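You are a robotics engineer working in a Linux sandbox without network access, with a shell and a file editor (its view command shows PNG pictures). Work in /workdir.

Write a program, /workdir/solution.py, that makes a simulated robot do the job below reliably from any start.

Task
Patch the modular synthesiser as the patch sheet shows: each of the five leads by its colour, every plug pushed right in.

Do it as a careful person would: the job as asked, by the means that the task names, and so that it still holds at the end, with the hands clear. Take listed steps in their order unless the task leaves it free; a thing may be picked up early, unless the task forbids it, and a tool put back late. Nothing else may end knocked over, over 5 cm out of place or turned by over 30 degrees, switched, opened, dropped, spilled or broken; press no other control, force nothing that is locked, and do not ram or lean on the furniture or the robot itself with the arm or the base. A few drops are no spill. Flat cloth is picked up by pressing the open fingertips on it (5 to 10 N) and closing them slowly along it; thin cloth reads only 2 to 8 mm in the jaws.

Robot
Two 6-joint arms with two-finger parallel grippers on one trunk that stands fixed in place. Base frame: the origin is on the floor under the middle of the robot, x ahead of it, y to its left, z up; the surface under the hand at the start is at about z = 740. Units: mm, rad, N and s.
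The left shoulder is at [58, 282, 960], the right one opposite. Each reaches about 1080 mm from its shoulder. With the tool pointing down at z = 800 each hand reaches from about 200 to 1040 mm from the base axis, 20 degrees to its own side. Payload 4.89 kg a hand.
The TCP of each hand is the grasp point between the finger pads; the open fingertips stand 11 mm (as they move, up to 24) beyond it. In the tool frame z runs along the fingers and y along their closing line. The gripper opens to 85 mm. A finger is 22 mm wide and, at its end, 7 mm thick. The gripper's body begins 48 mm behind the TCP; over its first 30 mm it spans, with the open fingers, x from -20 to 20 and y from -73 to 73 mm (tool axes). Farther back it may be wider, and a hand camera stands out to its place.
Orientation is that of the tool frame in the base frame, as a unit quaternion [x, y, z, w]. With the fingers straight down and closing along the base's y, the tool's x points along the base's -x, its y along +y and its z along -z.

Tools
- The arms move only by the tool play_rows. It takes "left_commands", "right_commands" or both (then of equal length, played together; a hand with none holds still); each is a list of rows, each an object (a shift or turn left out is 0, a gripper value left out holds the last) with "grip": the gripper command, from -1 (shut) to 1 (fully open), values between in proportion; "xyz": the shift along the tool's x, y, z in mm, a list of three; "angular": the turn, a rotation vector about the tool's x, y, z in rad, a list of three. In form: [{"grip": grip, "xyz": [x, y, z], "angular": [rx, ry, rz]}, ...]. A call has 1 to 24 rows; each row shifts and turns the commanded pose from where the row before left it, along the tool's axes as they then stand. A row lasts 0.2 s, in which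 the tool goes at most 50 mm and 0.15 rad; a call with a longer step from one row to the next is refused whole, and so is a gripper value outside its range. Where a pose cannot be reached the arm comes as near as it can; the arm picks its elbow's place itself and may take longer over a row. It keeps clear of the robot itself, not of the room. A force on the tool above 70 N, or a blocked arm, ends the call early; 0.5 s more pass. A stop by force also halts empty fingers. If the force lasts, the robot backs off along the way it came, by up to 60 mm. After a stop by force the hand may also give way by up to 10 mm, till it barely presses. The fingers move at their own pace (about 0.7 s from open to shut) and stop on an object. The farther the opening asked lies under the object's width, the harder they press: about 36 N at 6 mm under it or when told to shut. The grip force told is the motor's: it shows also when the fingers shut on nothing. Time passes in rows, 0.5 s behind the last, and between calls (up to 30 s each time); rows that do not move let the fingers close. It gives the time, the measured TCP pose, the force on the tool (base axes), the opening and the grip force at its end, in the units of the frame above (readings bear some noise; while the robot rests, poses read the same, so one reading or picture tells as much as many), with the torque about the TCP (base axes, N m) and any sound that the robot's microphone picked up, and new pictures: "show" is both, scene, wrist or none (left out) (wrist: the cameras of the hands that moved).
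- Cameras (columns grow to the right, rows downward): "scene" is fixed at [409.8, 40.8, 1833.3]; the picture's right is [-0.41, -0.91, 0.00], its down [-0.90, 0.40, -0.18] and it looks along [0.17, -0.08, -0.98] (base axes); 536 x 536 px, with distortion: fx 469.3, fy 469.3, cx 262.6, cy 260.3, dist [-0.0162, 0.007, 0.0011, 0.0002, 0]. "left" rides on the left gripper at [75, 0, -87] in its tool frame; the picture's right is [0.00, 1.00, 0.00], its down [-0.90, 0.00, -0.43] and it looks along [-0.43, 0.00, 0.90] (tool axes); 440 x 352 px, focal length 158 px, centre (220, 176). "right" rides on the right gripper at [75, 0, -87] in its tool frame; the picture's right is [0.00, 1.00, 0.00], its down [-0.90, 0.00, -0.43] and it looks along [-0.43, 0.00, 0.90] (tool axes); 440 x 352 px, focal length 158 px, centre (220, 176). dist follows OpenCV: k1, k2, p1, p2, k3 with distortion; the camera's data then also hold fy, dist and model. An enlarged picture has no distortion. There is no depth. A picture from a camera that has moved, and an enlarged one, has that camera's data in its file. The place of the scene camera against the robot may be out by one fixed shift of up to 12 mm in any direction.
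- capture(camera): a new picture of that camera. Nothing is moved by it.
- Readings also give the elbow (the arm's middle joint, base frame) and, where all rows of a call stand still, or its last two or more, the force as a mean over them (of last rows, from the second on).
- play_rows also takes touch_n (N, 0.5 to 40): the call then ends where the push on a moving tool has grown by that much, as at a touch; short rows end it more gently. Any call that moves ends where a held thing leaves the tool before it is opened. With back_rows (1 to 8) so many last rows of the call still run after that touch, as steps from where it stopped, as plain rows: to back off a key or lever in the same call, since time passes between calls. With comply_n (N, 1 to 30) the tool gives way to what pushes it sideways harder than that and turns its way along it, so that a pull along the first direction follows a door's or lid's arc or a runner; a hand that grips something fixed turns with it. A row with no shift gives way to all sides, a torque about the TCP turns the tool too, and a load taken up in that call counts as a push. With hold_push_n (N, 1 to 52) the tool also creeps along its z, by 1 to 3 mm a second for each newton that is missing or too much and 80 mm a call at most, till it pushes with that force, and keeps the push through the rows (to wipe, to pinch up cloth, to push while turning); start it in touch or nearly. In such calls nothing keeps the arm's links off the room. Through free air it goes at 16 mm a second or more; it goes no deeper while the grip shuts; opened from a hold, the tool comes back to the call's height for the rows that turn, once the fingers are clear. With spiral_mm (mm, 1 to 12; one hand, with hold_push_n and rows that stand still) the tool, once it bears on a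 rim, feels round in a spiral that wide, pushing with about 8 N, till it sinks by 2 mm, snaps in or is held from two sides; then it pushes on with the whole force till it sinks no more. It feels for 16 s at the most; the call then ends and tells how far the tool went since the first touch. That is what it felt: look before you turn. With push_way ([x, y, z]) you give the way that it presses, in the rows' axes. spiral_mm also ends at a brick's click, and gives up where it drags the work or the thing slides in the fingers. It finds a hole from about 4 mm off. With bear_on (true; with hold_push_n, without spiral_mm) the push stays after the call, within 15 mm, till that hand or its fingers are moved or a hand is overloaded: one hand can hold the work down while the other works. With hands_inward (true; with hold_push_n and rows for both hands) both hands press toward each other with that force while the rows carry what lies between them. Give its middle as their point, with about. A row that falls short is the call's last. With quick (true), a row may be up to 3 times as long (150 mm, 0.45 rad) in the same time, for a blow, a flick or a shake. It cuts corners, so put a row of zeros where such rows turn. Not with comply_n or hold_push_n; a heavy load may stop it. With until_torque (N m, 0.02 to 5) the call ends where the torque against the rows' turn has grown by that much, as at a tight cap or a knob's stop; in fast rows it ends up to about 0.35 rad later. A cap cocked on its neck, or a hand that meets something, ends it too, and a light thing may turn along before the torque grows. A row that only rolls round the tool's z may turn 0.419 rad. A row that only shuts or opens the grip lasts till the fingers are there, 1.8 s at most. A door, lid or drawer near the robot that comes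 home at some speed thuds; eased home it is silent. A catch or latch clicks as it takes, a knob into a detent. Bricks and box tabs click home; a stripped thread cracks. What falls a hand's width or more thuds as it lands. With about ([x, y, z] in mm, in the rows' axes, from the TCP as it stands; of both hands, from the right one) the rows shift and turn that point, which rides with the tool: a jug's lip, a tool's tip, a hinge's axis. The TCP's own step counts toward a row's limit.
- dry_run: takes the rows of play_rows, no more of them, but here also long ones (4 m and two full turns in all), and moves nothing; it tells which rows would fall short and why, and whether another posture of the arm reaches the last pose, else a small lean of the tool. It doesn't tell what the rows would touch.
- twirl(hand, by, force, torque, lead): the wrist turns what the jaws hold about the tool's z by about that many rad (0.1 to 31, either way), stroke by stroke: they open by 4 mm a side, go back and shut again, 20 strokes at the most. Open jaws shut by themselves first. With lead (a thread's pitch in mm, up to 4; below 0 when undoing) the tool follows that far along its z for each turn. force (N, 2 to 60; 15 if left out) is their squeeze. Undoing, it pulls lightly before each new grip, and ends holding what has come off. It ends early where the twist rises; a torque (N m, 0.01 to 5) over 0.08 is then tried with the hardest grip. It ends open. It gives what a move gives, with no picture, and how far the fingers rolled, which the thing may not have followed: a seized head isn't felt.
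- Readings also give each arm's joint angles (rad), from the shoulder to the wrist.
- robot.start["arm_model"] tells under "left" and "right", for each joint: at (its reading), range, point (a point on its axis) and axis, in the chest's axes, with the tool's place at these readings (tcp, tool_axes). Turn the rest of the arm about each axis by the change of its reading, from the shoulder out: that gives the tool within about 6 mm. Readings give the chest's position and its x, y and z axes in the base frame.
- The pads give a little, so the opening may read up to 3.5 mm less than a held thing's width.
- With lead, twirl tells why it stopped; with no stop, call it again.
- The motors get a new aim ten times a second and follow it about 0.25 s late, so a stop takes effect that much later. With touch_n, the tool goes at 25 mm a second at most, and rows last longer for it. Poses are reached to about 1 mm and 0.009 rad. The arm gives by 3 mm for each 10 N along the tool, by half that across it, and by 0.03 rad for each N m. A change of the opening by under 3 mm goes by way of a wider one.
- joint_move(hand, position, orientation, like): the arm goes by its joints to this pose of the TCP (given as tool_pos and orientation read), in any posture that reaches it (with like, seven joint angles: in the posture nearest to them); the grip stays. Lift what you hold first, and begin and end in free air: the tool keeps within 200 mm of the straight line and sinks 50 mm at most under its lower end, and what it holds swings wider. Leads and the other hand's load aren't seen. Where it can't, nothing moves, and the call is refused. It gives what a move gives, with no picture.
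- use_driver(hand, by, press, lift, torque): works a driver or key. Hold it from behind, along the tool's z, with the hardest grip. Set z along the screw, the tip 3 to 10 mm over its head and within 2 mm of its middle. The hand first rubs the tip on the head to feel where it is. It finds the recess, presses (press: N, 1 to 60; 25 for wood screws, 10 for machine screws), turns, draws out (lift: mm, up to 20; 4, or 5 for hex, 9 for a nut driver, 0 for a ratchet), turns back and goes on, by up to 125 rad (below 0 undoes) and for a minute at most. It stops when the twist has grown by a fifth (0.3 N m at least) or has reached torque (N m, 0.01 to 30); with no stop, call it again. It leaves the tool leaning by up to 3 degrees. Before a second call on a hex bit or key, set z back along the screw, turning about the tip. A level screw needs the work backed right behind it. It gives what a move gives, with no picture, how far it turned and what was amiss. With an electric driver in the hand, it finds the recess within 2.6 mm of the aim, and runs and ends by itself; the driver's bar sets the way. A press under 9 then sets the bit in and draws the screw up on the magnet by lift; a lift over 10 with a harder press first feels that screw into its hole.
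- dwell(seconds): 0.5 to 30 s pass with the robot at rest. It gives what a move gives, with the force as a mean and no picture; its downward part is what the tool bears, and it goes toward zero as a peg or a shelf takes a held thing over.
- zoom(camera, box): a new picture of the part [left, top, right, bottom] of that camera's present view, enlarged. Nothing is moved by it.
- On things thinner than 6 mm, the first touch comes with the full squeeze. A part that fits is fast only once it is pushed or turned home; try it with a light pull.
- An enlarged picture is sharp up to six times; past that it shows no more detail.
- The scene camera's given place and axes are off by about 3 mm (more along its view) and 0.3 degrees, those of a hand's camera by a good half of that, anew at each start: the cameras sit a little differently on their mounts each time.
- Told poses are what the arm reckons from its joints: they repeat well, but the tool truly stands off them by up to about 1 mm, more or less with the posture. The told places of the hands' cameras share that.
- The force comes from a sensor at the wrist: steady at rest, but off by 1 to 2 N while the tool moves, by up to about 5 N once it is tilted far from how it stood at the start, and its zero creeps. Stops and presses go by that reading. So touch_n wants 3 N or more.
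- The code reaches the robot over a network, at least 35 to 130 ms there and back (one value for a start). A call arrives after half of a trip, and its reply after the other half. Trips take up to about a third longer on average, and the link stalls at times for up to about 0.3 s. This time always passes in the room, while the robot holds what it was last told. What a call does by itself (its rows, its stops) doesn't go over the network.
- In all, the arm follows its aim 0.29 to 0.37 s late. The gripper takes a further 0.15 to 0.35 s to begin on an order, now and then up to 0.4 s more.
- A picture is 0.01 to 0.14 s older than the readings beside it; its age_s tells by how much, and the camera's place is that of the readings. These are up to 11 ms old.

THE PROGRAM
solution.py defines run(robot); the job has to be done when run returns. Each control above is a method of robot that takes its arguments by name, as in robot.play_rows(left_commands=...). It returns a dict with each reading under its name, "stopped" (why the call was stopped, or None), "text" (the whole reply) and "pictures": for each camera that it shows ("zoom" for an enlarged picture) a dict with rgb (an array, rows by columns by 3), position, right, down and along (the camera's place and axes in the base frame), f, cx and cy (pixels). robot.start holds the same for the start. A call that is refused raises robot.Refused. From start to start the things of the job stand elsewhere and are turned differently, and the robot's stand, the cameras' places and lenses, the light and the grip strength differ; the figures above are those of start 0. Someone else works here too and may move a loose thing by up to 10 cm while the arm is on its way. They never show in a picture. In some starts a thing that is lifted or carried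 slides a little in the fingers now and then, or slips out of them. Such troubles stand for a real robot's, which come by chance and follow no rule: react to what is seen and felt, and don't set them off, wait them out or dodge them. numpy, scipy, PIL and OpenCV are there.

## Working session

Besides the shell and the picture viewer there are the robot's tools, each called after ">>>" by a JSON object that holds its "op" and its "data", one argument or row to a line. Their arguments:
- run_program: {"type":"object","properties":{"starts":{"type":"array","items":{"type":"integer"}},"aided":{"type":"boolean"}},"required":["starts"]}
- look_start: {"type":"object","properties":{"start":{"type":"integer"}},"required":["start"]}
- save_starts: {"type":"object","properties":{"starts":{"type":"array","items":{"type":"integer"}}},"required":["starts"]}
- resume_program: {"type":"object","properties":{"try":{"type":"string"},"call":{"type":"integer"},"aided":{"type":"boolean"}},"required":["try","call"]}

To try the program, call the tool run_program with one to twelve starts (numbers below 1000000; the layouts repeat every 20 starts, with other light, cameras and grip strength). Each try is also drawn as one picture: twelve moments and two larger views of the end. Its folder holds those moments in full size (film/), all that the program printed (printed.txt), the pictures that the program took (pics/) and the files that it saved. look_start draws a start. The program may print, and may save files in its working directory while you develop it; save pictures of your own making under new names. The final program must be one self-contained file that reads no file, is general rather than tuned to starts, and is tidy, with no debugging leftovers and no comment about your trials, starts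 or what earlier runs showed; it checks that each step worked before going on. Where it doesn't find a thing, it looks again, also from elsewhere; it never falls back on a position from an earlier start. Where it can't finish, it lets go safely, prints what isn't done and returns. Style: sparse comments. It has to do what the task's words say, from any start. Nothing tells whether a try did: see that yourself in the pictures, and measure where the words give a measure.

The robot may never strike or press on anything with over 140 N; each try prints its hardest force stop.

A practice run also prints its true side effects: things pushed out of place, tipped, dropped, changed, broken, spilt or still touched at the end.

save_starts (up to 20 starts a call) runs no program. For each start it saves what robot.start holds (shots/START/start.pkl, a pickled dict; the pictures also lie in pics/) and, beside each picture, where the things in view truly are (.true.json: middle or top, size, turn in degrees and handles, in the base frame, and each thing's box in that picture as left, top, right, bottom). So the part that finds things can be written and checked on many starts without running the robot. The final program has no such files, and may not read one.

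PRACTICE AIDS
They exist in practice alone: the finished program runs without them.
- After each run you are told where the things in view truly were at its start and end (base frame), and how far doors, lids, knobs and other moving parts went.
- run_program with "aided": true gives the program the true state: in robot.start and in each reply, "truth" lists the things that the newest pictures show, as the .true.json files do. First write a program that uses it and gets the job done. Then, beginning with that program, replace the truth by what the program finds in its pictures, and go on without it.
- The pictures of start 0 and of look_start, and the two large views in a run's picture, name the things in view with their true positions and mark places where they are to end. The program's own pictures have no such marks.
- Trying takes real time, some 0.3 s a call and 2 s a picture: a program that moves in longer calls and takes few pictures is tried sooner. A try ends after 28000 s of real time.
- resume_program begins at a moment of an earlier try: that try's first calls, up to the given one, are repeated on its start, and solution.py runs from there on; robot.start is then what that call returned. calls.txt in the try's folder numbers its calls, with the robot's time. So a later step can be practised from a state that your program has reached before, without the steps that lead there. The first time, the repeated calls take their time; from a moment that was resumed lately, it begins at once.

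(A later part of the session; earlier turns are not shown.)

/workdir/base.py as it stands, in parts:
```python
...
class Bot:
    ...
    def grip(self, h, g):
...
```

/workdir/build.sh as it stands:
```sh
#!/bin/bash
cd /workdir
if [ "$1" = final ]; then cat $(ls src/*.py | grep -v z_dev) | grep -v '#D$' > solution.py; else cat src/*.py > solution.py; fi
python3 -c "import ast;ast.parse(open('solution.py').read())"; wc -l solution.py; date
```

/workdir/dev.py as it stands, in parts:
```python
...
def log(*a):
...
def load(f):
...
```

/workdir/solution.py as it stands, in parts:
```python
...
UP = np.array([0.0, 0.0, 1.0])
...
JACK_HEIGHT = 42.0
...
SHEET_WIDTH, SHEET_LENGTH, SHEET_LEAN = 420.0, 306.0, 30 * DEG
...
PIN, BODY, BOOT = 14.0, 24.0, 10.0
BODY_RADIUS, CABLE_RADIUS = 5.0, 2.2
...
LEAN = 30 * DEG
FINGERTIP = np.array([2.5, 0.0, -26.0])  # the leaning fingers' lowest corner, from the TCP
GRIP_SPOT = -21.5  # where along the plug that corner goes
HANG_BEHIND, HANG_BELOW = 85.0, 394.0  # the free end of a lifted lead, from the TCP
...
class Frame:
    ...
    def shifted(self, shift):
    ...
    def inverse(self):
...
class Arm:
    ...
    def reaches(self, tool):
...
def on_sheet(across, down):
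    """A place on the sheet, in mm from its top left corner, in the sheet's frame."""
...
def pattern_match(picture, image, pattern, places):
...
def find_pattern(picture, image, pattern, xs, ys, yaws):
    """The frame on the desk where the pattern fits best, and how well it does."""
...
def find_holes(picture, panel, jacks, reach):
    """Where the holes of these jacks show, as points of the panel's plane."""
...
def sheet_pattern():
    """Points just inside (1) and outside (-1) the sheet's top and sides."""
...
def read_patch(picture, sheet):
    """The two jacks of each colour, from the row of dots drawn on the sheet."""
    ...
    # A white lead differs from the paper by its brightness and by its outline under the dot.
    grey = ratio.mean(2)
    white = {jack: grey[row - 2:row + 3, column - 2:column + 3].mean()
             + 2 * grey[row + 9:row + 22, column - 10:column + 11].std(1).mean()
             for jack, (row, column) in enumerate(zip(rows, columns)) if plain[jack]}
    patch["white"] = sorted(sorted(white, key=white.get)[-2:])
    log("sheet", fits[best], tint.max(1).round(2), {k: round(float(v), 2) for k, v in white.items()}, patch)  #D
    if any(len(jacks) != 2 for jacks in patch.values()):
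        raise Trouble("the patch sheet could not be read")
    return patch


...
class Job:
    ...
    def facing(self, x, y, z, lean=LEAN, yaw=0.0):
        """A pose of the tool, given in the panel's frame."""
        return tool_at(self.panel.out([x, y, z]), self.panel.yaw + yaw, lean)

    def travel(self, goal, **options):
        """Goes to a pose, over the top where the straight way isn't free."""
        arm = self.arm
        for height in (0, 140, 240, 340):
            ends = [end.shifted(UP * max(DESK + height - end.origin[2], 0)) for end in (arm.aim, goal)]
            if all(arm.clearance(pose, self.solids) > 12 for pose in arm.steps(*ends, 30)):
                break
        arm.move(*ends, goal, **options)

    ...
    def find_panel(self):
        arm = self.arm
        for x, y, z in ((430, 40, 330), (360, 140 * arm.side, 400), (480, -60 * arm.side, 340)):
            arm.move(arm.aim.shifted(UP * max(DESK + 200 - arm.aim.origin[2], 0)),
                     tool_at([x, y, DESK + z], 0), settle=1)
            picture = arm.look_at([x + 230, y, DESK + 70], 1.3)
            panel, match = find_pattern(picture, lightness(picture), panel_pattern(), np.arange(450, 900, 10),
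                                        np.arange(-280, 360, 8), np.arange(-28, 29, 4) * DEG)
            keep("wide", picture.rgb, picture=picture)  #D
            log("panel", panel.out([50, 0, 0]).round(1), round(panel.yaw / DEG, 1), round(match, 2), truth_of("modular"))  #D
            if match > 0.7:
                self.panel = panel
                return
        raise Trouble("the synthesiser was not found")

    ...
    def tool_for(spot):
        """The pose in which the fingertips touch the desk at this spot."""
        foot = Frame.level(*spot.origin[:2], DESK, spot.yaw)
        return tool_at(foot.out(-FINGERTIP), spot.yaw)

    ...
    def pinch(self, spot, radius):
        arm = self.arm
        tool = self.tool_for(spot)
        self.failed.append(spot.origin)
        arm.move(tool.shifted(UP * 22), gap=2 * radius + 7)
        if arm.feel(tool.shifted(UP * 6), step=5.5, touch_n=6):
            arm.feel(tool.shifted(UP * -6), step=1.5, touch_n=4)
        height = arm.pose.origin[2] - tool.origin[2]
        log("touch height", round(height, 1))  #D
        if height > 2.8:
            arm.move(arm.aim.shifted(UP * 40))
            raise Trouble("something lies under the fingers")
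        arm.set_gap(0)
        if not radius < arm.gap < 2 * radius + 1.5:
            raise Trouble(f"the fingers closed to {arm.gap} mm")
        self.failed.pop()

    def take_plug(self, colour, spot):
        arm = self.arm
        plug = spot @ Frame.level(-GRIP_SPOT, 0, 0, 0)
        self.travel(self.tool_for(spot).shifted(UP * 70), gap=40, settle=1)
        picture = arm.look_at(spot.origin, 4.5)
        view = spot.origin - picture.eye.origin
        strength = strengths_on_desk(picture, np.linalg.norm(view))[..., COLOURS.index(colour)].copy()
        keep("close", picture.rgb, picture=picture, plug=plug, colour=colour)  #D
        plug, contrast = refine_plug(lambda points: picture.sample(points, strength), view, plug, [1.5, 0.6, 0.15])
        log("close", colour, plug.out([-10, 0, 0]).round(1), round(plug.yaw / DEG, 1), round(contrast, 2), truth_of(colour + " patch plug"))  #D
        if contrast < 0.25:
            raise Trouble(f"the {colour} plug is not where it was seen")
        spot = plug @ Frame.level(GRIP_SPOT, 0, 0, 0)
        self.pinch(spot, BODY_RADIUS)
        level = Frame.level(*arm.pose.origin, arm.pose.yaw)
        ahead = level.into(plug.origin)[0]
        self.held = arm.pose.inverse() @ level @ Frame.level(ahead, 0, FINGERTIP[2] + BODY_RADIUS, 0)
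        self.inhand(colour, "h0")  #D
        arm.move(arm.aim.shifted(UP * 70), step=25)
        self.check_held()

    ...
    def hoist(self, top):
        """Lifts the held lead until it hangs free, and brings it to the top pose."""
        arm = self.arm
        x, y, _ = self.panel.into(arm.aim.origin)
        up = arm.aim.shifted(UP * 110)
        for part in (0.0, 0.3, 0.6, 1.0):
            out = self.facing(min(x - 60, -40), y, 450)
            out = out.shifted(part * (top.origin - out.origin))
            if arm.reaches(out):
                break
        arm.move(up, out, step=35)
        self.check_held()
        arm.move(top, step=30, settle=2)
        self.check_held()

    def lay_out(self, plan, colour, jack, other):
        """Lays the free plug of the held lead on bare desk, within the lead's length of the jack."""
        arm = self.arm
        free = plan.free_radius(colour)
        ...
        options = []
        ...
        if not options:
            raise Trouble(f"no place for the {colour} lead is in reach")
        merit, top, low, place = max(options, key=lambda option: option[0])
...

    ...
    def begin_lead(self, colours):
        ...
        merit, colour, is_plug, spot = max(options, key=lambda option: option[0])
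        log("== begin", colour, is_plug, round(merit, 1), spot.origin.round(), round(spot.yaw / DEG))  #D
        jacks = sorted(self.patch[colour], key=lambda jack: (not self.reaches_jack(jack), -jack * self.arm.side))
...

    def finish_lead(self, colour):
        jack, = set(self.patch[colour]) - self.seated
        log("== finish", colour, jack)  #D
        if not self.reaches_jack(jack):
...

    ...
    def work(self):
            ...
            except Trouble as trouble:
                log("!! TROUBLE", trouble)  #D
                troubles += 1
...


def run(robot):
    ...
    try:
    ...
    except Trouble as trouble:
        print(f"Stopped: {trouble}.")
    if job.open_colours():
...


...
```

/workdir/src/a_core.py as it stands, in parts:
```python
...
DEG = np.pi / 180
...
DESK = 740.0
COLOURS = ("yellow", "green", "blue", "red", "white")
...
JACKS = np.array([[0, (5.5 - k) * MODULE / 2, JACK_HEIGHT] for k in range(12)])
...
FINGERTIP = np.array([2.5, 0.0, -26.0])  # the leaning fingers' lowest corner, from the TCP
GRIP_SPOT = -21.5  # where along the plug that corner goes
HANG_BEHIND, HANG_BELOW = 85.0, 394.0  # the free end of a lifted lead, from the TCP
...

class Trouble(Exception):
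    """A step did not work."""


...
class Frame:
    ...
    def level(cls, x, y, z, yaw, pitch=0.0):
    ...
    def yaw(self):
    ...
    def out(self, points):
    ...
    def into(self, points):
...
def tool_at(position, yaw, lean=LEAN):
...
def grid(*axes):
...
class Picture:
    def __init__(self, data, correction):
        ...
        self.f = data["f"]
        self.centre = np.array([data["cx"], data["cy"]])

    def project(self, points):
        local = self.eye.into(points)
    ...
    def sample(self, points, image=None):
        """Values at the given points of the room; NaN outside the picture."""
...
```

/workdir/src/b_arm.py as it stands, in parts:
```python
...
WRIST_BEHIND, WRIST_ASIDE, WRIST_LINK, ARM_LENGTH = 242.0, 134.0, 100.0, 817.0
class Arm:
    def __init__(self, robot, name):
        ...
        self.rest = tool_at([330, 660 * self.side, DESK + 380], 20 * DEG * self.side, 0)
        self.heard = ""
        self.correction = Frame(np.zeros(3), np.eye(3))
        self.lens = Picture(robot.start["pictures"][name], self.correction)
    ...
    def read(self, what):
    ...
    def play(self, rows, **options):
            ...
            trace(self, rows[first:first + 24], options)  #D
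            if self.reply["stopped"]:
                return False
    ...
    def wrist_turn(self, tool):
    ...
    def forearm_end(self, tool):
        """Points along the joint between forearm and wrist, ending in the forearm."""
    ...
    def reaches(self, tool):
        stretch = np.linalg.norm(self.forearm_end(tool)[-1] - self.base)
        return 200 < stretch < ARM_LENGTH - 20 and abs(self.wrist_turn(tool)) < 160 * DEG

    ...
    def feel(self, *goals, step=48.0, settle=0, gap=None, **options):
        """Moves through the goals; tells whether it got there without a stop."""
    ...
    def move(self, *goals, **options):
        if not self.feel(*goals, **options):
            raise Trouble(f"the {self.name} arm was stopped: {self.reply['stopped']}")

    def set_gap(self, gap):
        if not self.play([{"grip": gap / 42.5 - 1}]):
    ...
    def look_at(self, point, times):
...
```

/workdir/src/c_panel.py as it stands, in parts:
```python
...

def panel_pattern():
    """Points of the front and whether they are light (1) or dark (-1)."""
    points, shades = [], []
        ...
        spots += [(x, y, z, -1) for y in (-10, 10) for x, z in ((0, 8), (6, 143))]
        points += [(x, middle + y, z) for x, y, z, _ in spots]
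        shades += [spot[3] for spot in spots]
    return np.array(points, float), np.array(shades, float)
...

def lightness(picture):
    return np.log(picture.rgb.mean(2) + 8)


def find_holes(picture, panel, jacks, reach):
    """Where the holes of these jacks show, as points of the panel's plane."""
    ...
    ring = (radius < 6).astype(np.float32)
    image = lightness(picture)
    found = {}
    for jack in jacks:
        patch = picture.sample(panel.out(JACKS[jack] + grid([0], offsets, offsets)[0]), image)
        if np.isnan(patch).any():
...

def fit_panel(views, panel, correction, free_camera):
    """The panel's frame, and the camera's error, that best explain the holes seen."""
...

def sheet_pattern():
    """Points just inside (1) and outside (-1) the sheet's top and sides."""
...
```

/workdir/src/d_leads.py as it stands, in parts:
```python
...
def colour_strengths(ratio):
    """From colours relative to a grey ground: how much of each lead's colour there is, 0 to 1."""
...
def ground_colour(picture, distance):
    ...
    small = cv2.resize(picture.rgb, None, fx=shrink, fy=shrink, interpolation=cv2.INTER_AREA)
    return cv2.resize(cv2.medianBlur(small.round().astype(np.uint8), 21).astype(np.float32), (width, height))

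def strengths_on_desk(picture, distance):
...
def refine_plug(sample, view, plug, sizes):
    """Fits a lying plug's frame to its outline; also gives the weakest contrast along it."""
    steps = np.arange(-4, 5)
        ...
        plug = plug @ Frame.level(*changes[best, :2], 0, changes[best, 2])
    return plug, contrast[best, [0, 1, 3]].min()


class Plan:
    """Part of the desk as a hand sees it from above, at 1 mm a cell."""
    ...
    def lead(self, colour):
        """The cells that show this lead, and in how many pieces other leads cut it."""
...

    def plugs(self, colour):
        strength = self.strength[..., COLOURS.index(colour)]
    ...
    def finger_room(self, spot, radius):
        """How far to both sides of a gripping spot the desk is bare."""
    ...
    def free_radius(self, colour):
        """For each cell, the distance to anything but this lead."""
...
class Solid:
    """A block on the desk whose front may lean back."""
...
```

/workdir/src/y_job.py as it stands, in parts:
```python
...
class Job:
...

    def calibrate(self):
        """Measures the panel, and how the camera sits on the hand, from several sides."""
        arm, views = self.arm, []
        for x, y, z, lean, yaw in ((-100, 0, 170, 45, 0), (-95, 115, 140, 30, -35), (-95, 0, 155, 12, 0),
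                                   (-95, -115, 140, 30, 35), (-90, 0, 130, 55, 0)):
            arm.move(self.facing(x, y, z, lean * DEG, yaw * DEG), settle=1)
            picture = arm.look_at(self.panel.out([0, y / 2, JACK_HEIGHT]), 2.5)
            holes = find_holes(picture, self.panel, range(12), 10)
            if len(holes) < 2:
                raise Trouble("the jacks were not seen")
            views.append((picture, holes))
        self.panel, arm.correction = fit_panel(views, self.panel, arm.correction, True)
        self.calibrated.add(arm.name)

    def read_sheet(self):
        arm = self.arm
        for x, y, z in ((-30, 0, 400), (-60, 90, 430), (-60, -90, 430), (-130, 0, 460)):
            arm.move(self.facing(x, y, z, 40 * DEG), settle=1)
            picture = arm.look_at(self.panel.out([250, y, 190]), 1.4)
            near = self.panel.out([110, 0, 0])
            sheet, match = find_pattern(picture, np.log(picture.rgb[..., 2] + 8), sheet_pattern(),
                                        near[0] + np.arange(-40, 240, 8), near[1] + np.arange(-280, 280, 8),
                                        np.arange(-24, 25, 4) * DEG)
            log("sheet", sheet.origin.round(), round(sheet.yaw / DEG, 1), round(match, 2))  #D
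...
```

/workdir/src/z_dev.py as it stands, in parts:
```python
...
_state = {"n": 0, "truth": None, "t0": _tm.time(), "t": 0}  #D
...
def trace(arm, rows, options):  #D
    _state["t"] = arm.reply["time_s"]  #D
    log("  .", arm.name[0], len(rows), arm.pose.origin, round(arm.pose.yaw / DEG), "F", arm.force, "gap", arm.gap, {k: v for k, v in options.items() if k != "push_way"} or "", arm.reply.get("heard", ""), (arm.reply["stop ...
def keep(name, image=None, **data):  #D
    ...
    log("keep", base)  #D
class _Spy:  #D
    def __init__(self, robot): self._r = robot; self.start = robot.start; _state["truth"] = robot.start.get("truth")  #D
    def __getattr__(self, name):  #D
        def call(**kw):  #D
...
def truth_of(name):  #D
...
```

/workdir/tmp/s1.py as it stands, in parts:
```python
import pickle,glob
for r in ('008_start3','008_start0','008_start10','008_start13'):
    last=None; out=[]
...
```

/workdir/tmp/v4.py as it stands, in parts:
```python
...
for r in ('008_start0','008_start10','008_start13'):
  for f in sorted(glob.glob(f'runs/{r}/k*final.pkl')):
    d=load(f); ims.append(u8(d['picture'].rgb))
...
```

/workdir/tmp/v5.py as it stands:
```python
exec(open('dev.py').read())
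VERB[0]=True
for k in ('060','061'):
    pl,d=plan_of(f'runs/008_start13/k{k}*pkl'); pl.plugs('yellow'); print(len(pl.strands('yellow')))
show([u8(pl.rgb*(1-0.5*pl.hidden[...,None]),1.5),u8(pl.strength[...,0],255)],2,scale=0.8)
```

View /workdir/runs/008_start10/film.png

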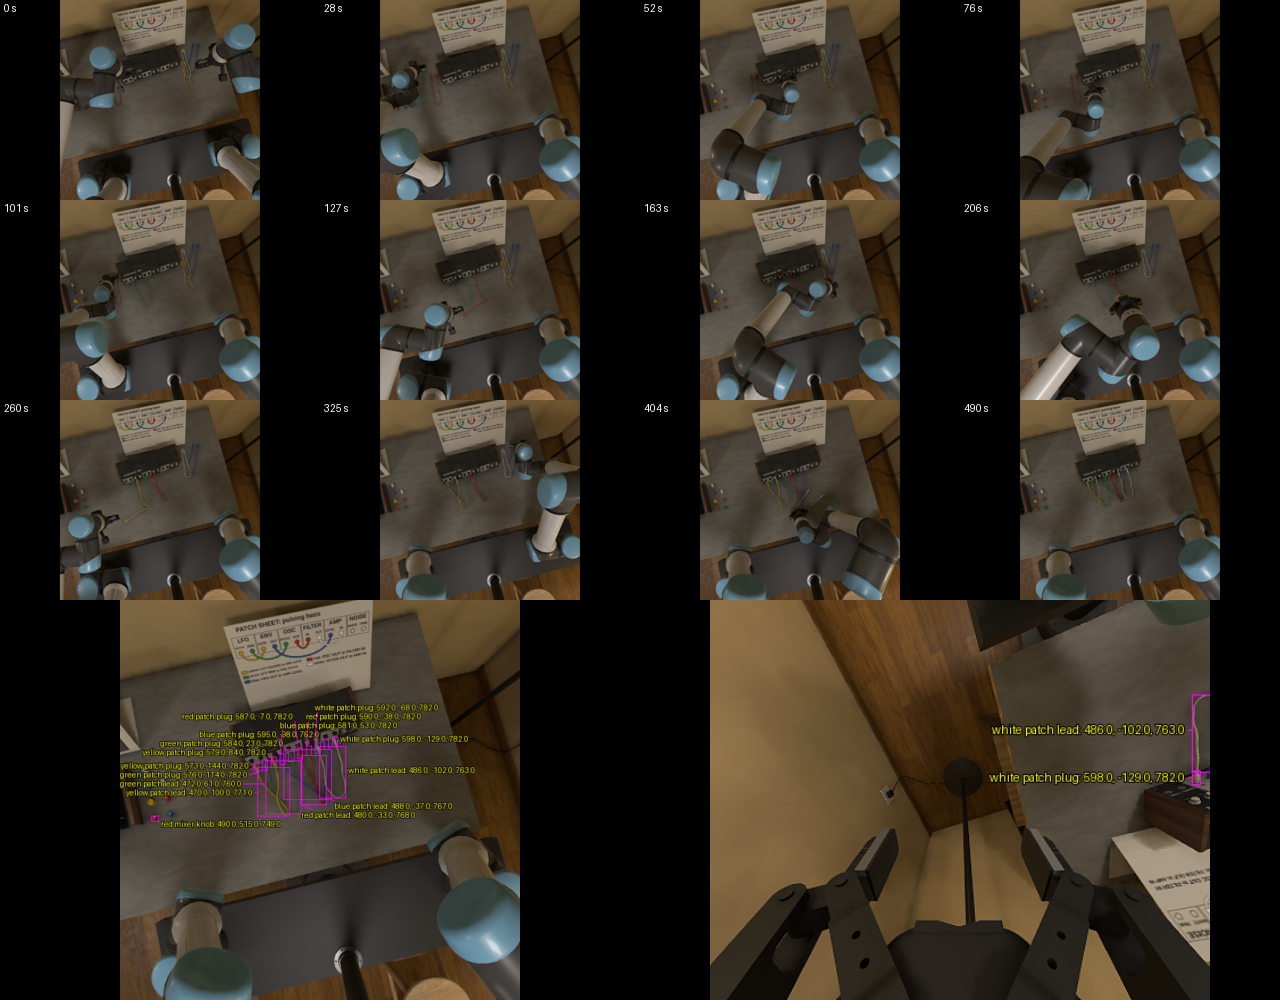

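```bash
cd /workdir && mkdir -p old && cp -r src old/src_008 && python3 - <<'E'
import re
def sub(f,a,b,c=1):
    s=open(f).read(); assert a in s,(f,a); open(f,'w').write(s.replace(a,b,c))
A,B,C,D='src/a_core.py','src/b_arm.py','src/c_panel.py','src/d_leads.py'
sub(A,"GRIP_SPOT = -21.5","GRIP_SPOT = -22.5")
sub(A,'''

class Trouble(Exception):''','''
# Edges of an open finger in the tool's frame: both ends, and the way from dark to light.
FINGER_EDGES = np.array([((-12.7, 43.7, -17), (-12.7, 43.7, 4), (0, -1, 0)),
                         ((-8, 42.6, 10.05), (6, 42.6, 10.05), (0, -1, 0)),
                         ((9.3, 45.5, -24), (9.3, 45.5, 5), (0, 1, 0)),
                         ((9.3, 43, 9.55), (9.3, 44.6, 9.55), (0.8, 0, 0.6)),
                         ((9.3, 46.5, -25.5), (9.3, 49.5, -25.5), (0.7, 0, 0.7)),
                         ((9.3, 50.85, -24), (9.3, 50.85, -2), (0, -1, 0))])


class Trouble(Exception):''')
sub(A,'''        self.centre = np.array([data["cx"], data["cy"]])
''','''        self.centre = np.array([data["cx"], data["cy"]])
        self.lightness = np.log(self.rgb.mean(2) + 8)
''')

sub(B,'''        self.heard = ""
''','''        self.other_elbow = np.array([0, -277 * self.side, 1355])
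        self.heard = ""
''')
sub(B,'''            if self.reply["stopped"]:''','''            if self.reply["stopped"] or "out of reach" in self.reply["text"]:''')
sub(B,'''        stretch = np.linalg.norm(self.forearm_end(tool)[-1] - self.base)
        return 200 < stretch < ARM_LENGTH - 20 and abs(self.wrist_turn(tool)) < 160 * DEG''','''        joint, _, forearm = self.forearm_end(tool)
        return (200 < np.linalg.norm(forearm - self.base) < ARM_LENGTH - 20
                and np.linalg.norm(joint - self.other_elbow) > 310 and abs(self.wrist_turn(tool)) < 158 * DEG)''')
sub(B,'''{self.reply['stopped']}")''','''{self.reply['stopped'] or 'out of reach'}")''')
sub(B,'''    def set_gap(self, gap):''','''    def press(self, way, force, **options):
        self.feel(settle=6, hold_push_n=force, push_way=(way @ self.aim.axes).tolist(), **options)
        self.aim = self.pose

    def set_gap(self, gap):''')
s=open(B).read()+'''
    def calibrate(self):
        """Measures from the open fingers how the camera sits on the hand."""
        edges = np.concatenate([FINGER_EDGES, FINGER_EDGES * [1, -1, 1]])
        points, ways = np.linspace(edges[:, 0], edges[:, 1], 12), edges[:, 2]
        steps = np.arange(-5, 6)
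        for pose in (self.aim, tool_at([380, 260 * self.side, DESK + 200], 0, 0)):
            self.move(pose, gap=85, settle=1)
            tool = self.pose
            picture = self.look_at(tool.out([0, 0, -8]), 2.3)
            image = cv2.GaussianBlur(picture.lightness, (0, 0), 1)
            shift = np.zeros(3)
            for size in (1.4, 0.4, 0.1):
                shifts = shift + grid(steps, steps, steps).reshape(-1, 3) * size
                light, dark = (picture.sample(tool.out(points + shifts[:, None, None] + band * ways), image)
                               for band in (size + 0.2, -size - 0.2))
                contrast = np.nan_to_num(light - dark).mean((1, 2))
                shift = shifts[contrast.argmax()]
            log("calibrate", self.name, shift.round(2), contrast.max().round(2))  #D
            if contrast.max() > 0.2:
                self.correction = Frame(-shift @ self.mount.axes, np.eye(3))
                return
'''
open(B,'w').write(s)

sub(C,'''def lightness(picture):
    return np.log(picture.rgb.mean(2) + 8)


''','')
sub(C,'''    image = lightness(picture)
    found = {}''','''    found = {}''')
sub(C,'''offsets, offsets)[0]), image)''','''offsets, offsets)[0]), picture.lightness)''')
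s=open(C).read()
a=s.index('def fit_panel'); b=s.index('def sheet_pattern')
s=s[:a]+'''def fit_panel(views, panel, doubts):
    """The panel's frame that best explains the holes seen; doubts are those of x, y, z and yaw."""
    def moved(change):
        return panel @ Frame.level(*change * doubts)

    def errors(change):
        parts = [change]
        for picture, holes in views:
            seen = picture.eye.into(np.reshape(list(holes.values()), (-1, 3)))
            due = picture.eye.into(moved(change).out(JACKS[list(holes)]))
            parts.append((due[:, :2] - seen[:, :2] * due[:, 2:] / seen[:, 2:]).ravel() / 0.3)
        return np.concatenate(parts)

    result = least_squares(errors, np.zeros(4), loss="soft_l1")
    log("fit_panel", (result.x * doubts / [1, 1, 1, DEG]).round(2), "max", (0.3 * np.abs(result.fun[4:]).max(initial=0)).round(2), [sorted(h) for _, h in views])  #D
    return moved(result.x)


'''+s[b:]
s=s.replace('''def panel_pattern():
    """Points of the front and whether they are light (1) or dark (-1)."""''','''def panel_pattern(top=150):
    """Points of the front, up to that height, and whether they are light (1) or dark (-1)."""''')
s=s.replace('''        points += [(x, middle + y, z) for x, y, z, _ in spots]
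        shades += [spot[3] for spot in spots]''','''        points += [(x, middle + y, z) for x, y, z, _ in spots if z < top]
        shades += [shade for _, _, z, shade in spots if z < top]''')
open(C,'w').write(s)

sub(D,'''    return cv2.resize(cv2.medianBlur(small.round().astype(np.uint8), 21).astype(np.float32), (width, height))''','''    padded = np.pad(small.round().astype(np.uint8), ((10, 10), (10, 10), (0, 0)), "reflect")
    return cv2.resize(cv2.medianBlur(padded, 21)[10:-10, 10:-10].astype(np.float32), (width, height))''')
sub(D,'''    """Fits a lying plug's frame to its outline; also gives the weakest contrast along it."""''','''    """Fits a level plug's frame to its outline; also gives the contrast of the outline's parts."""''')
sub(D,'''    return plug, contrast[best, [0, 1, 3]].min()''','''    return plug, contrast[best]''')
E
cat > tmp/i1.py <<'E'
exec(open('dev.py').read())
PATCH={'yellow': [0, 2], 'green': [1, 4], 'blue': [3, 8], 'red': [5, 6], 'white': [7, 9]}
col={j:c for c,js in PATCH.items() for j in js}; col[10]=col[11]='white'
for r in ('008_start0','008_start10','008_start13','008_start3'):
  for f,js in zip(sorted(glob.glob(f'runs/{r}/k*final.pkl'))[::2],(range(0,5),range(5,11))):
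    d=load(f); p=d['picture']; P=d['panel']
    for j in js:
        seat=P@Frame.level(*JACKS[j],0)
        desk=np.nanmedian(p.sample(seat.out(grid(np.arange(-50,-30,2),np.arange(-30,31,2),[0]))).reshape(-1,3),0)
        s=colour_strengths((p.rgb+4)/(desk+4))[...,COLOURS.index(col[j])].copy()
        plug,c=refine_plug(lambda q:p.sample(q,s),seat.origin-p.eye.origin,seat@Frame.level(-3,0,0,0),[2,0.7,0.2])
        print(r,j,col[j],seat.into(plug.origin).round(1),c.round(2))
E
python3 tmp/i1.py
```

```text
008_start0 0 yellow [ 0.3 -0.3  0. ] [0.82 0.74 0.69 0.93]
008_start0 1 green [ 0.5 -0.4  0. ] [0.95 0.85 0.84 0.99]
008_start0 2 yellow [ 0.8 -0.   0. ] [0.86 0.84 0.77 0.92]
008_start0 3 blue [1.  0.1 0. ] [0.9  0.79 0.84 0.95]
008_start0 4 green [ 1.2 -0.1  0. ] [0.96 0.91 0.86 0.95]
008_start0 5 red [ 1.5 -0.5  0. ] [0.93 0.86 0.89 0.96]
008_start0 6 red [ 1.7 -0.4  0. ] [0.9  0.85 0.89 0.97]
008_start0 7 white [ 1.5 -0.   0. ] [0.91 0.72 0.96 1.  ]
008_start0 8 blue [ 2.1 -0.2  0. ] [0.92 0.87 0.88 0.95]
008_start0 9 white [ 2.3 -0.1  0. ] [0.68 0.34 0.95 0.98]
008_start0 10 white [ 1.3 -0.6  0. ] [0.   0.05 0.   0.  ]
008_start10 0 yellow [0.8 0.1 0. ] [0.84 0.79 0.79 0.95]
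008_start10 1 green [ 0.8 -0.   0. ] [0.96 0.93 0.87 0.99]
008_start10 2 yellow [ 1. -0.  0.] [0.89 0.86 0.82 0.92]
008_start10 3 blue [ 0.8 -0.   0. ] [0.88 0.8  0.81 0.95]
008_start10 4 green [ 1.6 -0.5  0. ] [0.93 0.83 0.85 0.94]
008_start10 5 red [1.  0.4 0. ] [0.9  0.83 0.8  0.96]
008_start10 6 red [1.2 0.3 0. ] [0.89 0.87 0.85 0.97]
008_start10 7 white [0.8 0.6 0. ] [0.9  0.79 0.81 1.  ]
008_start10 8 blue [1.5 0.3 0. ] [0.92 0.9  0.79 0.96]
008_start10 9 white [1.4 0.1 0. ] [0.68 0.25 0.8  1.  ]
008_start10 10 white [1.2 1.9 0. ] [0.   0.08 0.   0.  ]
008_start13 0 yellow [-0.8  0.3  0. ] [0.8  0.75 0.66 0.95]
008_start13 1 green [-0.8  0.1  0. ] [0.96 0.92 0.89 0.95]
008_start13 2 yellow [-4.1  8.2  0. ] [0.01 0.01 0.01 0.  ]
008_start13 3 blue [-0.5  0.2  0. ] [0.92 0.84 0.81 0.93]
008_start13 4 green [-0.5 -0.1  0. ] [0.96 0.96 0.89 0.96]
008_start13 5 red [-0.1  0.1  0. ] [0.94 0.92 0.91 0.96]
008_start13 6 red [-0.1  0.3  0. ] [0.9  0.93 0.91 0.97]
008_start13 7 white [-0.1  0.4  0. ] [0.93 0.69 0.97 1.  ]
008_start13 8 blue [-0.1  0.2  0. ] [0.9  0.83 0.86 0.94]
008_start13 9 white [-0.3 -0.6  0. ] [0.7  0.34 0.75 0.96]
008_start13 10 white [-0.7 -0.   0. ] [0.   0.08 0.   0.  ]
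008_start3 0 yellow [-8.8 10.9  0. ] [0.02 0.04 0.01 0.  ]
008_start3 1 green [-14.2   9.    0. ] [0.27 0.01 0.45 0.47]
008_start3 2 yellow [1.6 2.3 0. ] [ 0.01  0.05  0.02 -0.  ]
008_start3 3 blue [ 7.  -1.7  0. ] [0.02 0.03 0.01 0.  ]
008_start3 4 green [3.2 1.2 0. ] [0.88 0.74 0.77 0.98]
008_start3 5 red [-2.   7.6  0. ] [0.   0.   0.02 0.01]
008_start3 6 red [ 0.4 10.   0. ] [0.   0.02 0.01 0.  ]
008_start3 7 white [2.1 1.4 0. ] [0.  0.1 0.  0. ]
008_start3 8 blue [2.6 2.9 0. ] [0.01 0.03 0.03 0.  ]
008_start3 9 white [-1.5 -5.7  0. ] [0.02 0.14 0.   0.  ]
008_start3 10 white [2.  2.6 0. ] [0.   0.06 0.   0.  ]
```

```bash
cd /workdir && cat > src/y_job.py <<'E'


# ---------------------------------------------------------------- the job

def tool_for(spot):
    """The pose in which the fingertips touch the desk at this spot."""
    return tool_at(Frame.level(*spot.origin[:2], DESK, spot.yaw).out(-FINGERTIP), spot.yaw)


def grip_spot(plug):
    return plug @ Frame.level(GRIP_SPOT, 0, 0, 0)


class Job:
    def __init__(self, robot):
        self.arm, self.idle = Arm(robot, "left"), Arm(robot, "right")
        self.panel = self.sheet = None
        self.patch = {}
        self.seated = set()
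        self.inspected = self.panel_moved = False
        self.refuge = None  # where what the hand holds can be put down
        self.laid = {}
        self.tried = []
        self.setbacks = dict.fromkeys(COLOURS, 0)
        plug = Frame.level(0, 0, DESK + BODY_RADIUS, 0)
        self.grip = plug.inverse() @ tool_for(grip_spot(plug))

    @property
    def solids(self):
        return [Solid(self.panel, -14, 112, 390, 144), Solid(self.sheet, 0, 195, SHEET_WIDTH, 265, SHEET_LEAN)]

    def facing(self, x, y, z, lean=LEAN):
        """A pose of the tool, given in the panel's frame."""
        return tool_at(self.panel.out([x, y, z]), self.panel.yaw, lean)

    def at_jack(self, jack, back, aside=0.0, up=0.0):
        """The pose of the tool with its plug that far from being seated."""
        return self.panel @ Frame.level(*(JACKS[jack] + [-back, aside, up]), 0) @ self.grip

    def travel(self, goal, **options):
        """Goes to a pose, over the top where the straight way isn't free."""
        arm = self.arm
        for height in (0, 140, 240, 340):
            ends = [end.shifted(UP * max(DESK + height - end.origin[2], 0)) for end in (arm.aim, goal)]
            if all(arm.clearance(pose, self.solids) > 12 for pose in arm.steps(*ends, 30)):
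                break
        arm.move(*ends, goal, **options)

    def swap_arms(self):
        self.travel(self.arm.rest)
        self.arm, self.idle = self.idle, self.arm

    # ------------------------------------------------------------ looking

    def find_panel(self):
        arm = self.arm
        for x, y, z in ((430, 40, 330), (360, 140 * arm.side, 400), (480, -60 * arm.side, 340)):
            arm.move(arm.aim.shifted(UP * max(DESK + 300 - arm.aim.origin[2], 0)),
                     tool_at([x, y, DESK + z], 0), gap=85, settle=1)
            picture = arm.look_at([x + 230, y, DESK + 70], 1.3)
            panel, match = find_pattern(picture, picture.lightness, panel_pattern(), np.arange(450, 900, 10),
                                        np.arange(-280, 360, 8), np.arange(-28, 29, 4) * DEG)
            keep("wide", picture.rgb, picture=picture)  #D
            log("panel", panel.out([50, 0, 0]).round(1), round(panel.yaw / DEG, 1), round(match, 2), truth_of("modular"))  #D
            if match < 0.7:
                continue
            views = []
            for y in (90, -90):
                arm.move(tool_at(panel.out([-110, y, 180]), panel.yaw), settle=1)
                picture = arm.look_at(panel.out([0, y, JACK_HEIGHT]), 3)
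                views.append((picture, find_holes(picture, panel, set(range(12)) - self.seated, 10)))
            if sum(len(holes) for _, holes in views) >= 2:
                self.panel = fit_panel(views, panel, [5, 5, 1, DEG])
                self.panel_moved = False
                return
        raise Trouble("the synthesiser was not found")

    def read_sheet(self):
        arm = self.arm
        for x, y, z in ((-30, 0, 400), (-60, 90, 430), (-60, -90, 430), (-130, 0, 460)):
            arm.move(self.facing(x, y, z, 40 * DEG), settle=1)
            picture = arm.look_at(self.panel.out([250, y, 190]), 1.4)
            near = self.panel.out([110, 0, 0])
            sheet, match = find_pattern(picture, np.log(picture.rgb[..., 2] + 8), sheet_pattern(),
                                        near[0] + np.arange(-40, 240, 8), near[1] + np.arange(-280, 280, 8),
                                        np.arange(-24, 25, 4) * DEG)
            log("sheet", sheet.origin.round(), round(sheet.yaw / DEG, 1), round(match, 2))  #D
            if match < 0.55:
                continue
            picture = arm.look_at(sheet.out(on_sheet(SHEET_WIDTH / 2, 85)), 2.0)
            keep("sheet", picture.rgb, picture=picture, sheet=sheet)  #D
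            try:
                self.patch, self.sheet = read_patch(picture, sheet), sheet
                return
            except Trouble:
                continue
        raise Trouble("the patch sheet could not be read")

    def survey(self):
        """A plan of the working arm's side of the desk and the middle; from elsewhere after a setback."""
        arm = self.arm
        x, y = ((-35, 270), (0, 330), (-60, 220))[sum(self.setbacks.values()) % 3]
        self.travel(self.facing(x, y * arm.side, 480, 0), gap=85, settle=1)
        sides = sorted([-230 * arm.side, 560 * arm.side])
        return Plan(arm, self.panel, self.solids, (-400, sides[0]), (310, sides[1]))

    def survey_round(self, place):
        x, y, _ = self.panel.into(place)
        self.travel(self.facing(x + 50, y, 280, 0), gap=85, settle=1)
        return Plan(self.arm, self.panel, self.solids, (x - 110, y - 150), (x + 130, y + 150))

    def inspect(self):
        """Looks which jacks have their plug; gives those whose plug stands out, and how far."""
        arm = self.arm
        colours = {jack: colour for colour, jacks in self.patch.items() for jack in jacks}
        depths = {}
        for jacks in np.array_split(sorted(colours), 2):
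            y = JACKS[jacks, 1].mean()
            self.travel(self.facing(-30, y, 190, 10 * DEG), gap=85, settle=1)
            picture = arm.look_at(self.panel.out([-20, y, JACK_HEIGHT]), 3)
            keep("final", picture.rgb, picture=picture, panel=self.panel)  #D
            for jack in jacks.tolist():
                depth = plug_depth(picture, self.panel @ Frame.level(*JACKS[jack], 0), colours[jack])
                if depth is not None:
                    depths[jack] = depth
        log("inspect", {k: round(float(v), 1) for k, v in depths.items()})  #D
        self.seated = set(depths)
        home = np.clip(np.median([0, *depths.values()]), -1, 2)
        return {jack: home - depth for jack, depth in depths.items() if home - depth > 1.6}

    # ------------------------------------------------------------ picking up

    def holds(self, arm, plan, spots, radius):
        """Those spots that the arm can grip, as (merit, spot)."""
        options = []
        for spot in spots:
            tool = tool_for(spot)
            room = plan.finger_room(spot, radius)
            clearance = arm.clearance(tool, self.solids)
            tries = sum(np.hypot(*(spot.origin - place)[:2]) < 12 for place in self.tried)
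            if radius > 3: log("  hold", arm.name, spot.origin.round(), "room", room, "clear", round(clearance), "turn", round(arm.wrist_turn(tool) / DEG), arm.reaches(tool), tries)  #D
            if room > radius + 12 and clearance > 6 and tries < 2 and arm.reaches(tool):
                merit = room / 15 + min(clearance, 40) / 25 - abs(arm.wrist_turn(tool)) / 3 - 3 * tries
                options.append((merit, spot))
        return options

    def plug_holds(self, arm, plan, colour):
        return self.holds(arm, plan, [grip_spot(plug) for plug in plan.plugs(colour)], BODY_RADIUS)

    def cable_holds(self, arm, plan, colour):
        strands = plan.strands(colour)
        spots = [strand @ Frame.level(0, 0, 0, turn) for strand in strands for turn in (0, np.pi)]
        return self.holds(arm, plan, spots, CABLE_RADIUS) if len(strands) > 20 else []

    def close_on(self, radius):
        self.arm.set_gap(0)
        self.check_held(radius)

    def check_held(self, radius=BODY_RADIUS):
        if not 2 * radius - 2.5 < self.arm.gap < 2 * radius + 1.5:
            raise Trouble(f"the grip is lost, the fingers stand at {self.arm.gap} mm")

    def pick_up(self, spot, radius):
        arm = self.arm
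        tool = tool_for(spot)
        arm.move(tool.shifted(UP * 22), gap=2 * radius + 7)
        if arm.feel(tool.shifted(UP * 6), step=5.5, touch_n=6):
            arm.feel(tool.shifted(UP * -6), step=1.5, touch_n=4)
        log("touch height", round(arm.pose.origin[2] - tool.origin[2], 1))  #D
        if arm.pose.origin[2] - tool.origin[2] > 2.8:
            arm.move(arm.aim.shifted(UP * 70))
            raise Trouble("something lies under the fingers")
        self.refuge = tool
        self.close_on(radius)
        if radius > 3: self.inhand("h0")  #D
        arm.move(arm.aim.shifted(UP * 70), step=25)
        self.check_held(radius)
        self.tried.pop()

    def take_plug(self, colour, spot):
        arm = self.arm
        self.tried.append(spot.origin)
        self.travel(tool_for(spot).shifted(UP * 70), gap=40, settle=1)
        picture = arm.look_at(spot.origin, 4.5)
        view = spot.origin - picture.eye.origin
        strength = strengths_on_desk(picture, np.linalg.norm(view))[..., COLOURS.index(colour)].copy()
        plug = spot @ Frame.level(-GRIP_SPOT, 0, 0, 0)
        keep("close", picture.rgb, picture=picture, plug=plug, colour=colour)  #D
        plug, contrast = refine_plug(lambda points: picture.sample(points, strength), view, plug, [1.5, 0.6, 0.15])
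        log("close", colour, plug.out([-10, 0, 0]).round(1), round(plug.yaw / DEG, 1), contrast.round(2), truth_of(colour + " patch plug"))  #D
        if contrast[[0, 1, 3]].min() < 0.25:
            raise Trouble(f"the {colour} plug is not where it was seen")
        self.pick_up(grip_spot(plug), BODY_RADIUS)

    def inhand(self, name):  #D
        plug = self.arm.pose @ self.grip.inverse()  #D
        picture = self.arm.look_at(plug.out([-12, 0, 0]), 6)  #D
        keep(name, picture.rgb, picture=picture, plug=plug, tool=self.arm.pose, panel=self.panel)  #D
        log("inhand", name, [(plug.into(c).round(1) + [10, 0, 0], (round(y - plug.yaw / DEG) + 90) % 180 - 90, t) for c, y, t in truth_of("patch plug") if np.linalg.norm(plug.into(c) + [10, 0, 0]) < 20])  #D

    def take_cable(self, spot):
        self.tried.append(spot.origin)
        self.travel(tool_for(spot).shifted(UP * 70), gap=20)
        self.pick_up(spot, CABLE_RADIUS)

    def take_seated(self, jack, back=0.0):
        """Grips the plug that is in this jack."""
        arm = self.arm
        tool = self.at_jack(jack, back)
        self.travel(tool @ Frame.level(0, 0, -70, 0), gap=2 * BODY_RADIUS + 8)
        arm.move(tool @ Frame.level(0, 0, -20, 0), step=25)
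        if not arm.feel(tool, step=4, touch_n=6):
            self.let_go()
            raise Trouble("something is in the fingers' way")
        arm.set_gap(0)

    def let_go(self):
        arm = self.arm
        self.refuge = None
        arm.set_gap(min(arm.gap + 8, 85))
        arm.move(arm.aim @ Frame.level(0, 0, -70, 0), step=24)

    def put_down(self):
        """Sets what the hand holds back on the desk."""
        arm = self.arm
        if self.refuge is None:
            return
        try:
            if arm.gap > 1.5 and np.linalg.norm(arm.pose.origin - self.refuge.origin) > 10:
                self.travel(self.refuge.shifted(UP * 70), step=28)
                arm.feel(self.refuge.shifted(UP * 3), step=5, touch_n=6)
        finally:
            self.let_go()

    # ------------------------------------------------------------ laying leads out

    def hoist(self, top, radius):
        """Lifts the held lead until it hangs free, and brings it to the top pose."""
        arm = self.arm
        x, y, _ = self.panel.into(arm.aim.origin)
        for part in (0.0, 0.3, 0.6, 1.0):
            out = self.facing(np.clip(x - 60, -220, -40), y, 450)
            out = out.shifted(part * (top.origin - out.origin))
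            if arm.reaches(out):
                break
        arm.move(arm.aim.shifted(UP * 110), out, step=35)
        self.check_held(radius)
        arm.move(top, step=30, settle=2)

    def lay_out(self, plan, colour, jack, other):
        """Lays the free plug of the held lead on bare desk, within the lead's length of the jack."""
        arm = self.arm
        free = plan.free_radius(colour)
        options = []
        for x, aside in grid(np.arange(-300, -180, 20), np.arange(-260, 261, 20)).reshape(-1, 2):
            way, y = np.sign(aside), JACKS[jack, 1] + aside
            path = [self.facing(x + HANG_BEHIND, y, 450),
                    self.facing(x + HANG_BEHIND, y - way * 200, HANG_BELOW - 190),
                    self.facing(-250, y - way * 200, -FINGERTIP[2])]
            if abs(aside) >= 140 and np.hypot(x, aside) < 350 and all(map(arm.reaches, path)):
                place = self.panel.out([x, y - way * 30, 0])
                merit = (min(plan.sample(free, place[None])[0], 70) + 25 * (way == np.sign(jack - other))
                         - abs(x + 250) / 8 - abs(abs(aside) - 220) / 8)
                options.append((merit, place, *path))
        if not options:
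            raise Trouble(f"no place for the {colour} lead is in reach")
        _, self.laid[colour], top, low, refuge = best_of(options)
        self.hoist(top, BODY_RADIUS)
        self.refuge = refuge
        arm.move(top.shifted(UP * (HANG_BELOW - 450)), low, step=22)
        log("lay", round(_), self.laid[colour].round())  #D
        self.check_held()

    def lay_clear(self, plan, colour):
        """Lays a lead that is held by its cable out in the open."""
        arm = self.arm
        free = plan.free_radius(colour)
        options = []
        for x, y in grid(np.arange(-320, -140, 20), np.arange(60, 340, 20) * arm.side).reshape(-1, 2):
            top, low = self.facing(x, y, 450), self.facing(x, y - 340 * arm.side, 36)
            if arm.reaches(top) and arm.reaches(low):
                room = plan.sample(free, np.linspace(top.origin, low.origin, 12))
                options.append((room.clip(0, 100).mean() - abs(x + 240) / 20, top, low))
        if not options:
            raise Trouble(f"no place for the {colour} lead is in reach")
        _, top, low = best_of(options)
        self.hoist(top, CABLE_RADIUS)
        arm.move(top.shifted(UP * -80), low, step=28)
        self.let_go()

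    # ------------------------------------------------------------ plugging in

    def approach(self, jack):
        """Brings the held plug before the panel, and makes sure that the panel is still there."""
        arm = self.arm
        arm.move(self.at_jack(jack, 85, 0, 105), step=30, settle=1)
        self.check_held()
        picture = arm.look_at(self.panel.out([0, 0, JACK_HEIGHT]), 1.2)
        place = np.array([[*self.panel.origin[:2], self.panel.yaw]])
        match = pattern_match(picture, picture.lightness, panel_pattern(80), place)[0]
        keep("front", picture.rgb, picture=picture, panel=self.panel)  #D
        log("front", round(match, 2))  #D
        if match < 0.45:
            self.panel_moved = True
            raise Trouble("the synthesiser has been moved")

    def sight_jack(self, jack):
        """Measures the jack from close by, looking past the held lead."""
        arm = self.arm
        for aside in (15, -15, 0):
            arm.move(self.at_jack(jack, 45, aside, 58), step=25, settle=1)
            self.check_held()
            picture = arm.look_at(self.panel.out(JACKS[jack]), 2.5)
            keep("jacks", picture.rgb, picture=picture, panel=self.panel, jack=jack, seated=self.seated)  #D
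            holes = find_holes(picture, self.panel, set(range(12)) - self.seated, 7)
            if jack in holes:
                self.panel = fit_panel([(picture, holes)], self.panel, [2, 2, 0.3, 0.3 * DEG])
                return
        self.panel_moved = True
        raise Trouble(f"jack {jack + 1} was not seen")

    def push_home(self):
        """Pushes gently first, since the synthesiser stands loose; tells whether the plug snapped in."""
        arm = self.arm
        for force in (13, 18):
            arm.press(self.panel.axes[:, 0], force)
            log("push", force, self.panel.into((arm.pose @ self.grip.inverse()).origin).round(1), arm.heard)  #D
            if "snap" in arm.heard:
                return True
        return False

    def plug_in(self, jack):
        arm = self.arm
        self.approach(jack)
        for _ in range(2):
            self.sight_jack(jack)
            self.inhand("h1")  #D
            arm.move(self.at_jack(jack, PIN + 8, 0, 8), self.at_jack(jack, PIN + 5), step=20, settle=1)
            arm.heard = ""
            arm.feel(self.at_jack(jack, -3), step=2, touch_n=7)
            short = -self.panel.into((arm.pose @ self.grip.inverse()).origin)[0]
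            log("touched", jack, round(short, 1), arm.heard)  #D
            if short > 6 and "snap" not in arm.heard:
                arm.press(self.panel.axes[:, 0], 12, spiral_mm=5)
            if self.push_home():
                self.let_go()
                if "pop" in arm.heard:
                    raise Trouble("the plug came out again")
                self.seated.add(jack)
                return
            arm.move(arm.aim.shifted(self.panel.axes[:, 0] * -(PIN + 8)), step=6)
        arm.move(self.at_jack(jack, 60, 0, 60), step=25)
        raise Trouble(f"the plug did not snap into jack {jack + 1}")

    def unplug(self, jack):
        self.take_seated(jack)
        self.refuge = self.facing(-250, JACKS[jack, 1], -FINGERTIP[2])
        self.arm.move(self.at_jack(jack, PIN + 16), step=5)
        self.check_held()
        self.seated.discard(jack)

    # ------------------------------------------------------------ the steps

    def reaches_jack(self, arm, jack):
        return arm.reaches(self.at_jack(jack, -5)) and arm.reaches(self.at_jack(jack, 85, 0, 105))

    def use_arm_for(self, jack):
        if not self.reaches_jack(self.arm, jack):
            self.swap_arms()

    def choose_lead(self, colours):
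        """The lead that is easiest to get: its colour, the plan, whether by a plug, and the spot."""
        for across in (130, 130, 230, 230):
            arm, plan, options = self.arm, self.survey(), []
            for colour in colours:
                burden = 3 * (plan.lead(colour)[1] - 1) + self.setbacks[colour] / 2
                options += [(merit + 5 - burden, colour, True, spot) for merit, spot in self.plug_holds(arm, plan, colour)]
                options += [(merit - burden, colour, False, spot) for merit, spot in self.cable_holds(arm, plan, colour)]
            options = [option for option in options
                       if self.panel.into(plan.middle(option[1]))[1] * arm.side > -across / 2]
            if options:
                _, colour, by_plug, spot = best_of(options)
                log("== begin", colour, by_plug, round(_, 1), spot.origin.round(), round(spot.yaw / DEG))  #D
                return colour, plan, by_plug, spot
            self.swap_arms()
        self.setbacks[min(colours, key=self.setbacks.get)] += 4
        raise Trouble("no lead that can be taken was seen")

    def begin_lead(self, colour, plan, by_plug, spot):
        if not by_plug:
            self.setbacks[colour] += 1
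            self.take_cable(spot)
            self.lay_clear(plan, colour)
            return
        jacks = sorted(self.patch[colour],
                       key=lambda jack: (not self.reaches_jack(self.arm, jack), -jack * self.arm.side))
        self.take_plug(colour, spot)
        self.lay_out(plan, colour, *jacks)
        self.plug_in(jacks[0])

    def finish_lead(self, colour):
        """Plugs in the free end; where that cannot be taken, lays the lead out anew by its other end."""
        jack, first = sorted(self.patch[colour], key=self.seated.__contains__)
        log("== finish", colour, jack)  #D
        self.use_arm_for(jack)
        for close in (True, False)[colour not in self.laid:]:
            plan = self.survey_round(self.laid[colour]) if close else self.survey()
            for arm in (self.arm, self.idle):
                holds = self.plug_holds(arm, plan, colour)
                if holds and self.reaches_jack(arm, jack):
                    if arm is self.idle:
                        self.swap_arms()
                    self.take_plug(colour, best_of(holds)[1])
                    self.plug_in(jack)
                    return
        log("== unplug", colour, first)  #D
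        if not self.reaches_jack(self.arm, first):
            self.swap_arms()
            plan = self.survey()
        self.inspect()
        if first in self.seated and jack not in self.seated:
            self.setbacks[colour] += 1
            self.unplug(first)
            self.lay_out(plan, colour, first, jack)
            self.plug_in(first)

    def check_plugs(self):
        """Looks at all plugs, and pushes in those that stand out."""
        proud = self.inspect()
        for jack, back in proud.items():
            log("== push again", jack, back)  #D
            self.use_arm_for(jack)
            self.take_seated(jack, back)
            self.arm.heard = ""
            self.push_home()
            self.let_go()
        self.inspected = not proud

    def open_colours(self):
        return [colour for colour in COLOURS if not self.seated.issuperset(self.patch.get(colour, [None]))]

    def step(self):
        """Does the next thing; False when nothing is left that could be done."""
        if self.panel_moved:
            self.find_panel()
            self.check_plugs()
        colours = [colour for colour in self.open_colours() if self.setbacks[colour] < 8]
        if not colours:
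            if self.inspected:
                return False
            self.check_plugs()
            return True
        self.inspected = False
        begun = [colour for colour in colours if self.seated & set(self.patch[colour])]
        colour, *hold = begun[:1] or self.choose_lead(colours)
        try:
            if begun:
                self.finish_lead(colour)
            else:
                self.begin_lead(colour, *hold)
        except Trouble:
            self.setbacks[colour] += 1
            raise
        return True

    def work(self):
        for arm in (self.idle, self.arm):
            arm.calibrate()
        self.idle.move(self.idle.rest)
        self.find_panel()
        self.read_sheet()
        for _ in range(45):
            try:
                self.put_down()
                if not self.step():
                    break
            except Trouble as trouble:
                log("!! TROUBLE", trouble)  #D
                print(f"Trying again: {trouble}.")
        self.survey()  #D
        log("END", self.open_colours(), [(t["name"][0], *(self.panel.into(t["centre"]) / [1, 30.5, 1] * [1, -1, 1] + [10, 5.5, -42]).round(1).tolist()) for t in _state["truth"] or [] if "plug" in t["name"]])  #D

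    def withdraw(self):
        self.put_down()
        arm = self.arm
        arm.move(arm.aim.shifted(UP * max(DESK + 300 - arm.aim.origin[2], 0)), arm.rest)


def best_of(options):
    return max(options, key=lambda option: option[0])


def run(robot):
    job = Job(robot)
    for part in (job.work, job.withdraw):
        try:
            part()
        except (Trouble, robot.Refused) as trouble:
            log("!! STOP", trouble)  #D
            print(f"Stopped: {trouble}.")
    if job.open_colours():
        print(f"Not patched: {', '.join(job.open_colours())}.")
    elif not job.inspected:
        print("Not every plug was seen to be right in.")
    else:
        print("All five leads are patched.")
E
python3 - <<'E'
def sub(f,a,b,c=1):
    s=open(f).read(); assert a in s,(f,a); open(f,'w').write(s.replace(a,b,c))
D='src/d_leads.py'
sub(D,'''class Plan:''','''def plug_depth(picture, seat, colour):
    """How far beyond its seat the plug of this colour stands; None if it isn't in the jack."""
    desk = picture.sample(seat.out(grid(np.arange(-55, -35, 2), np.arange(-30, 31, 2), [0])))
    ratio = (picture.rgb + 4) / (np.nanmedian(desk.reshape(-1, 3), 0) + 4)
    strength = colour_strengths(ratio)[..., COLOURS.index(colour)].copy()
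    plug, contrast = refine_plug(lambda points: picture.sample(points, strength), seat.origin - picture.eye.origin,
                                 seat @ Frame.level(-4, 0, 0, 0), [2, 0.7, 0.2])
    depth, aside, _ = seat.into(plug.origin)
    return depth if contrast[[0, 3]].min() > 0.35 and abs(aside) < 3 and depth > 2 - PIN else None


class Plan:''')
sub(D,'''    def plugs(self, colour):''','''    def middle(self, colour):
        return self.frame.out([*np.argwhere(self.lead(colour)[0]).mean(0), 0])

    def plugs(self, colour):''')
sub('src/z_dev.py','''class _Spy:  #D
''','''class _Spy:  #D
    Refused = property(lambda self: self._r.Refused)  #D
''')
sub('src/z_dev.py','''(arm.reply["stopped"] or "")[:90])''','''(arm.reply["stopped"] or "")[:130], [l for l in arm.reply["text"].splitlines() if "out of reach" in l] or "")''')
E
./build.sh; python3 tmp/v5.py; python3 -m pyflakes solution.py 2>/dev/null | head
```

```text
1155 solution.py
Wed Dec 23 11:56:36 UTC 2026
plug yellow [371.1 120.5 745. ] -119 [0.93 0.85 0.77 0.88]
5
plug yellow [369.7 122.1 745. ] -121 [0.82 0.79 0.71 0.94]
37
```

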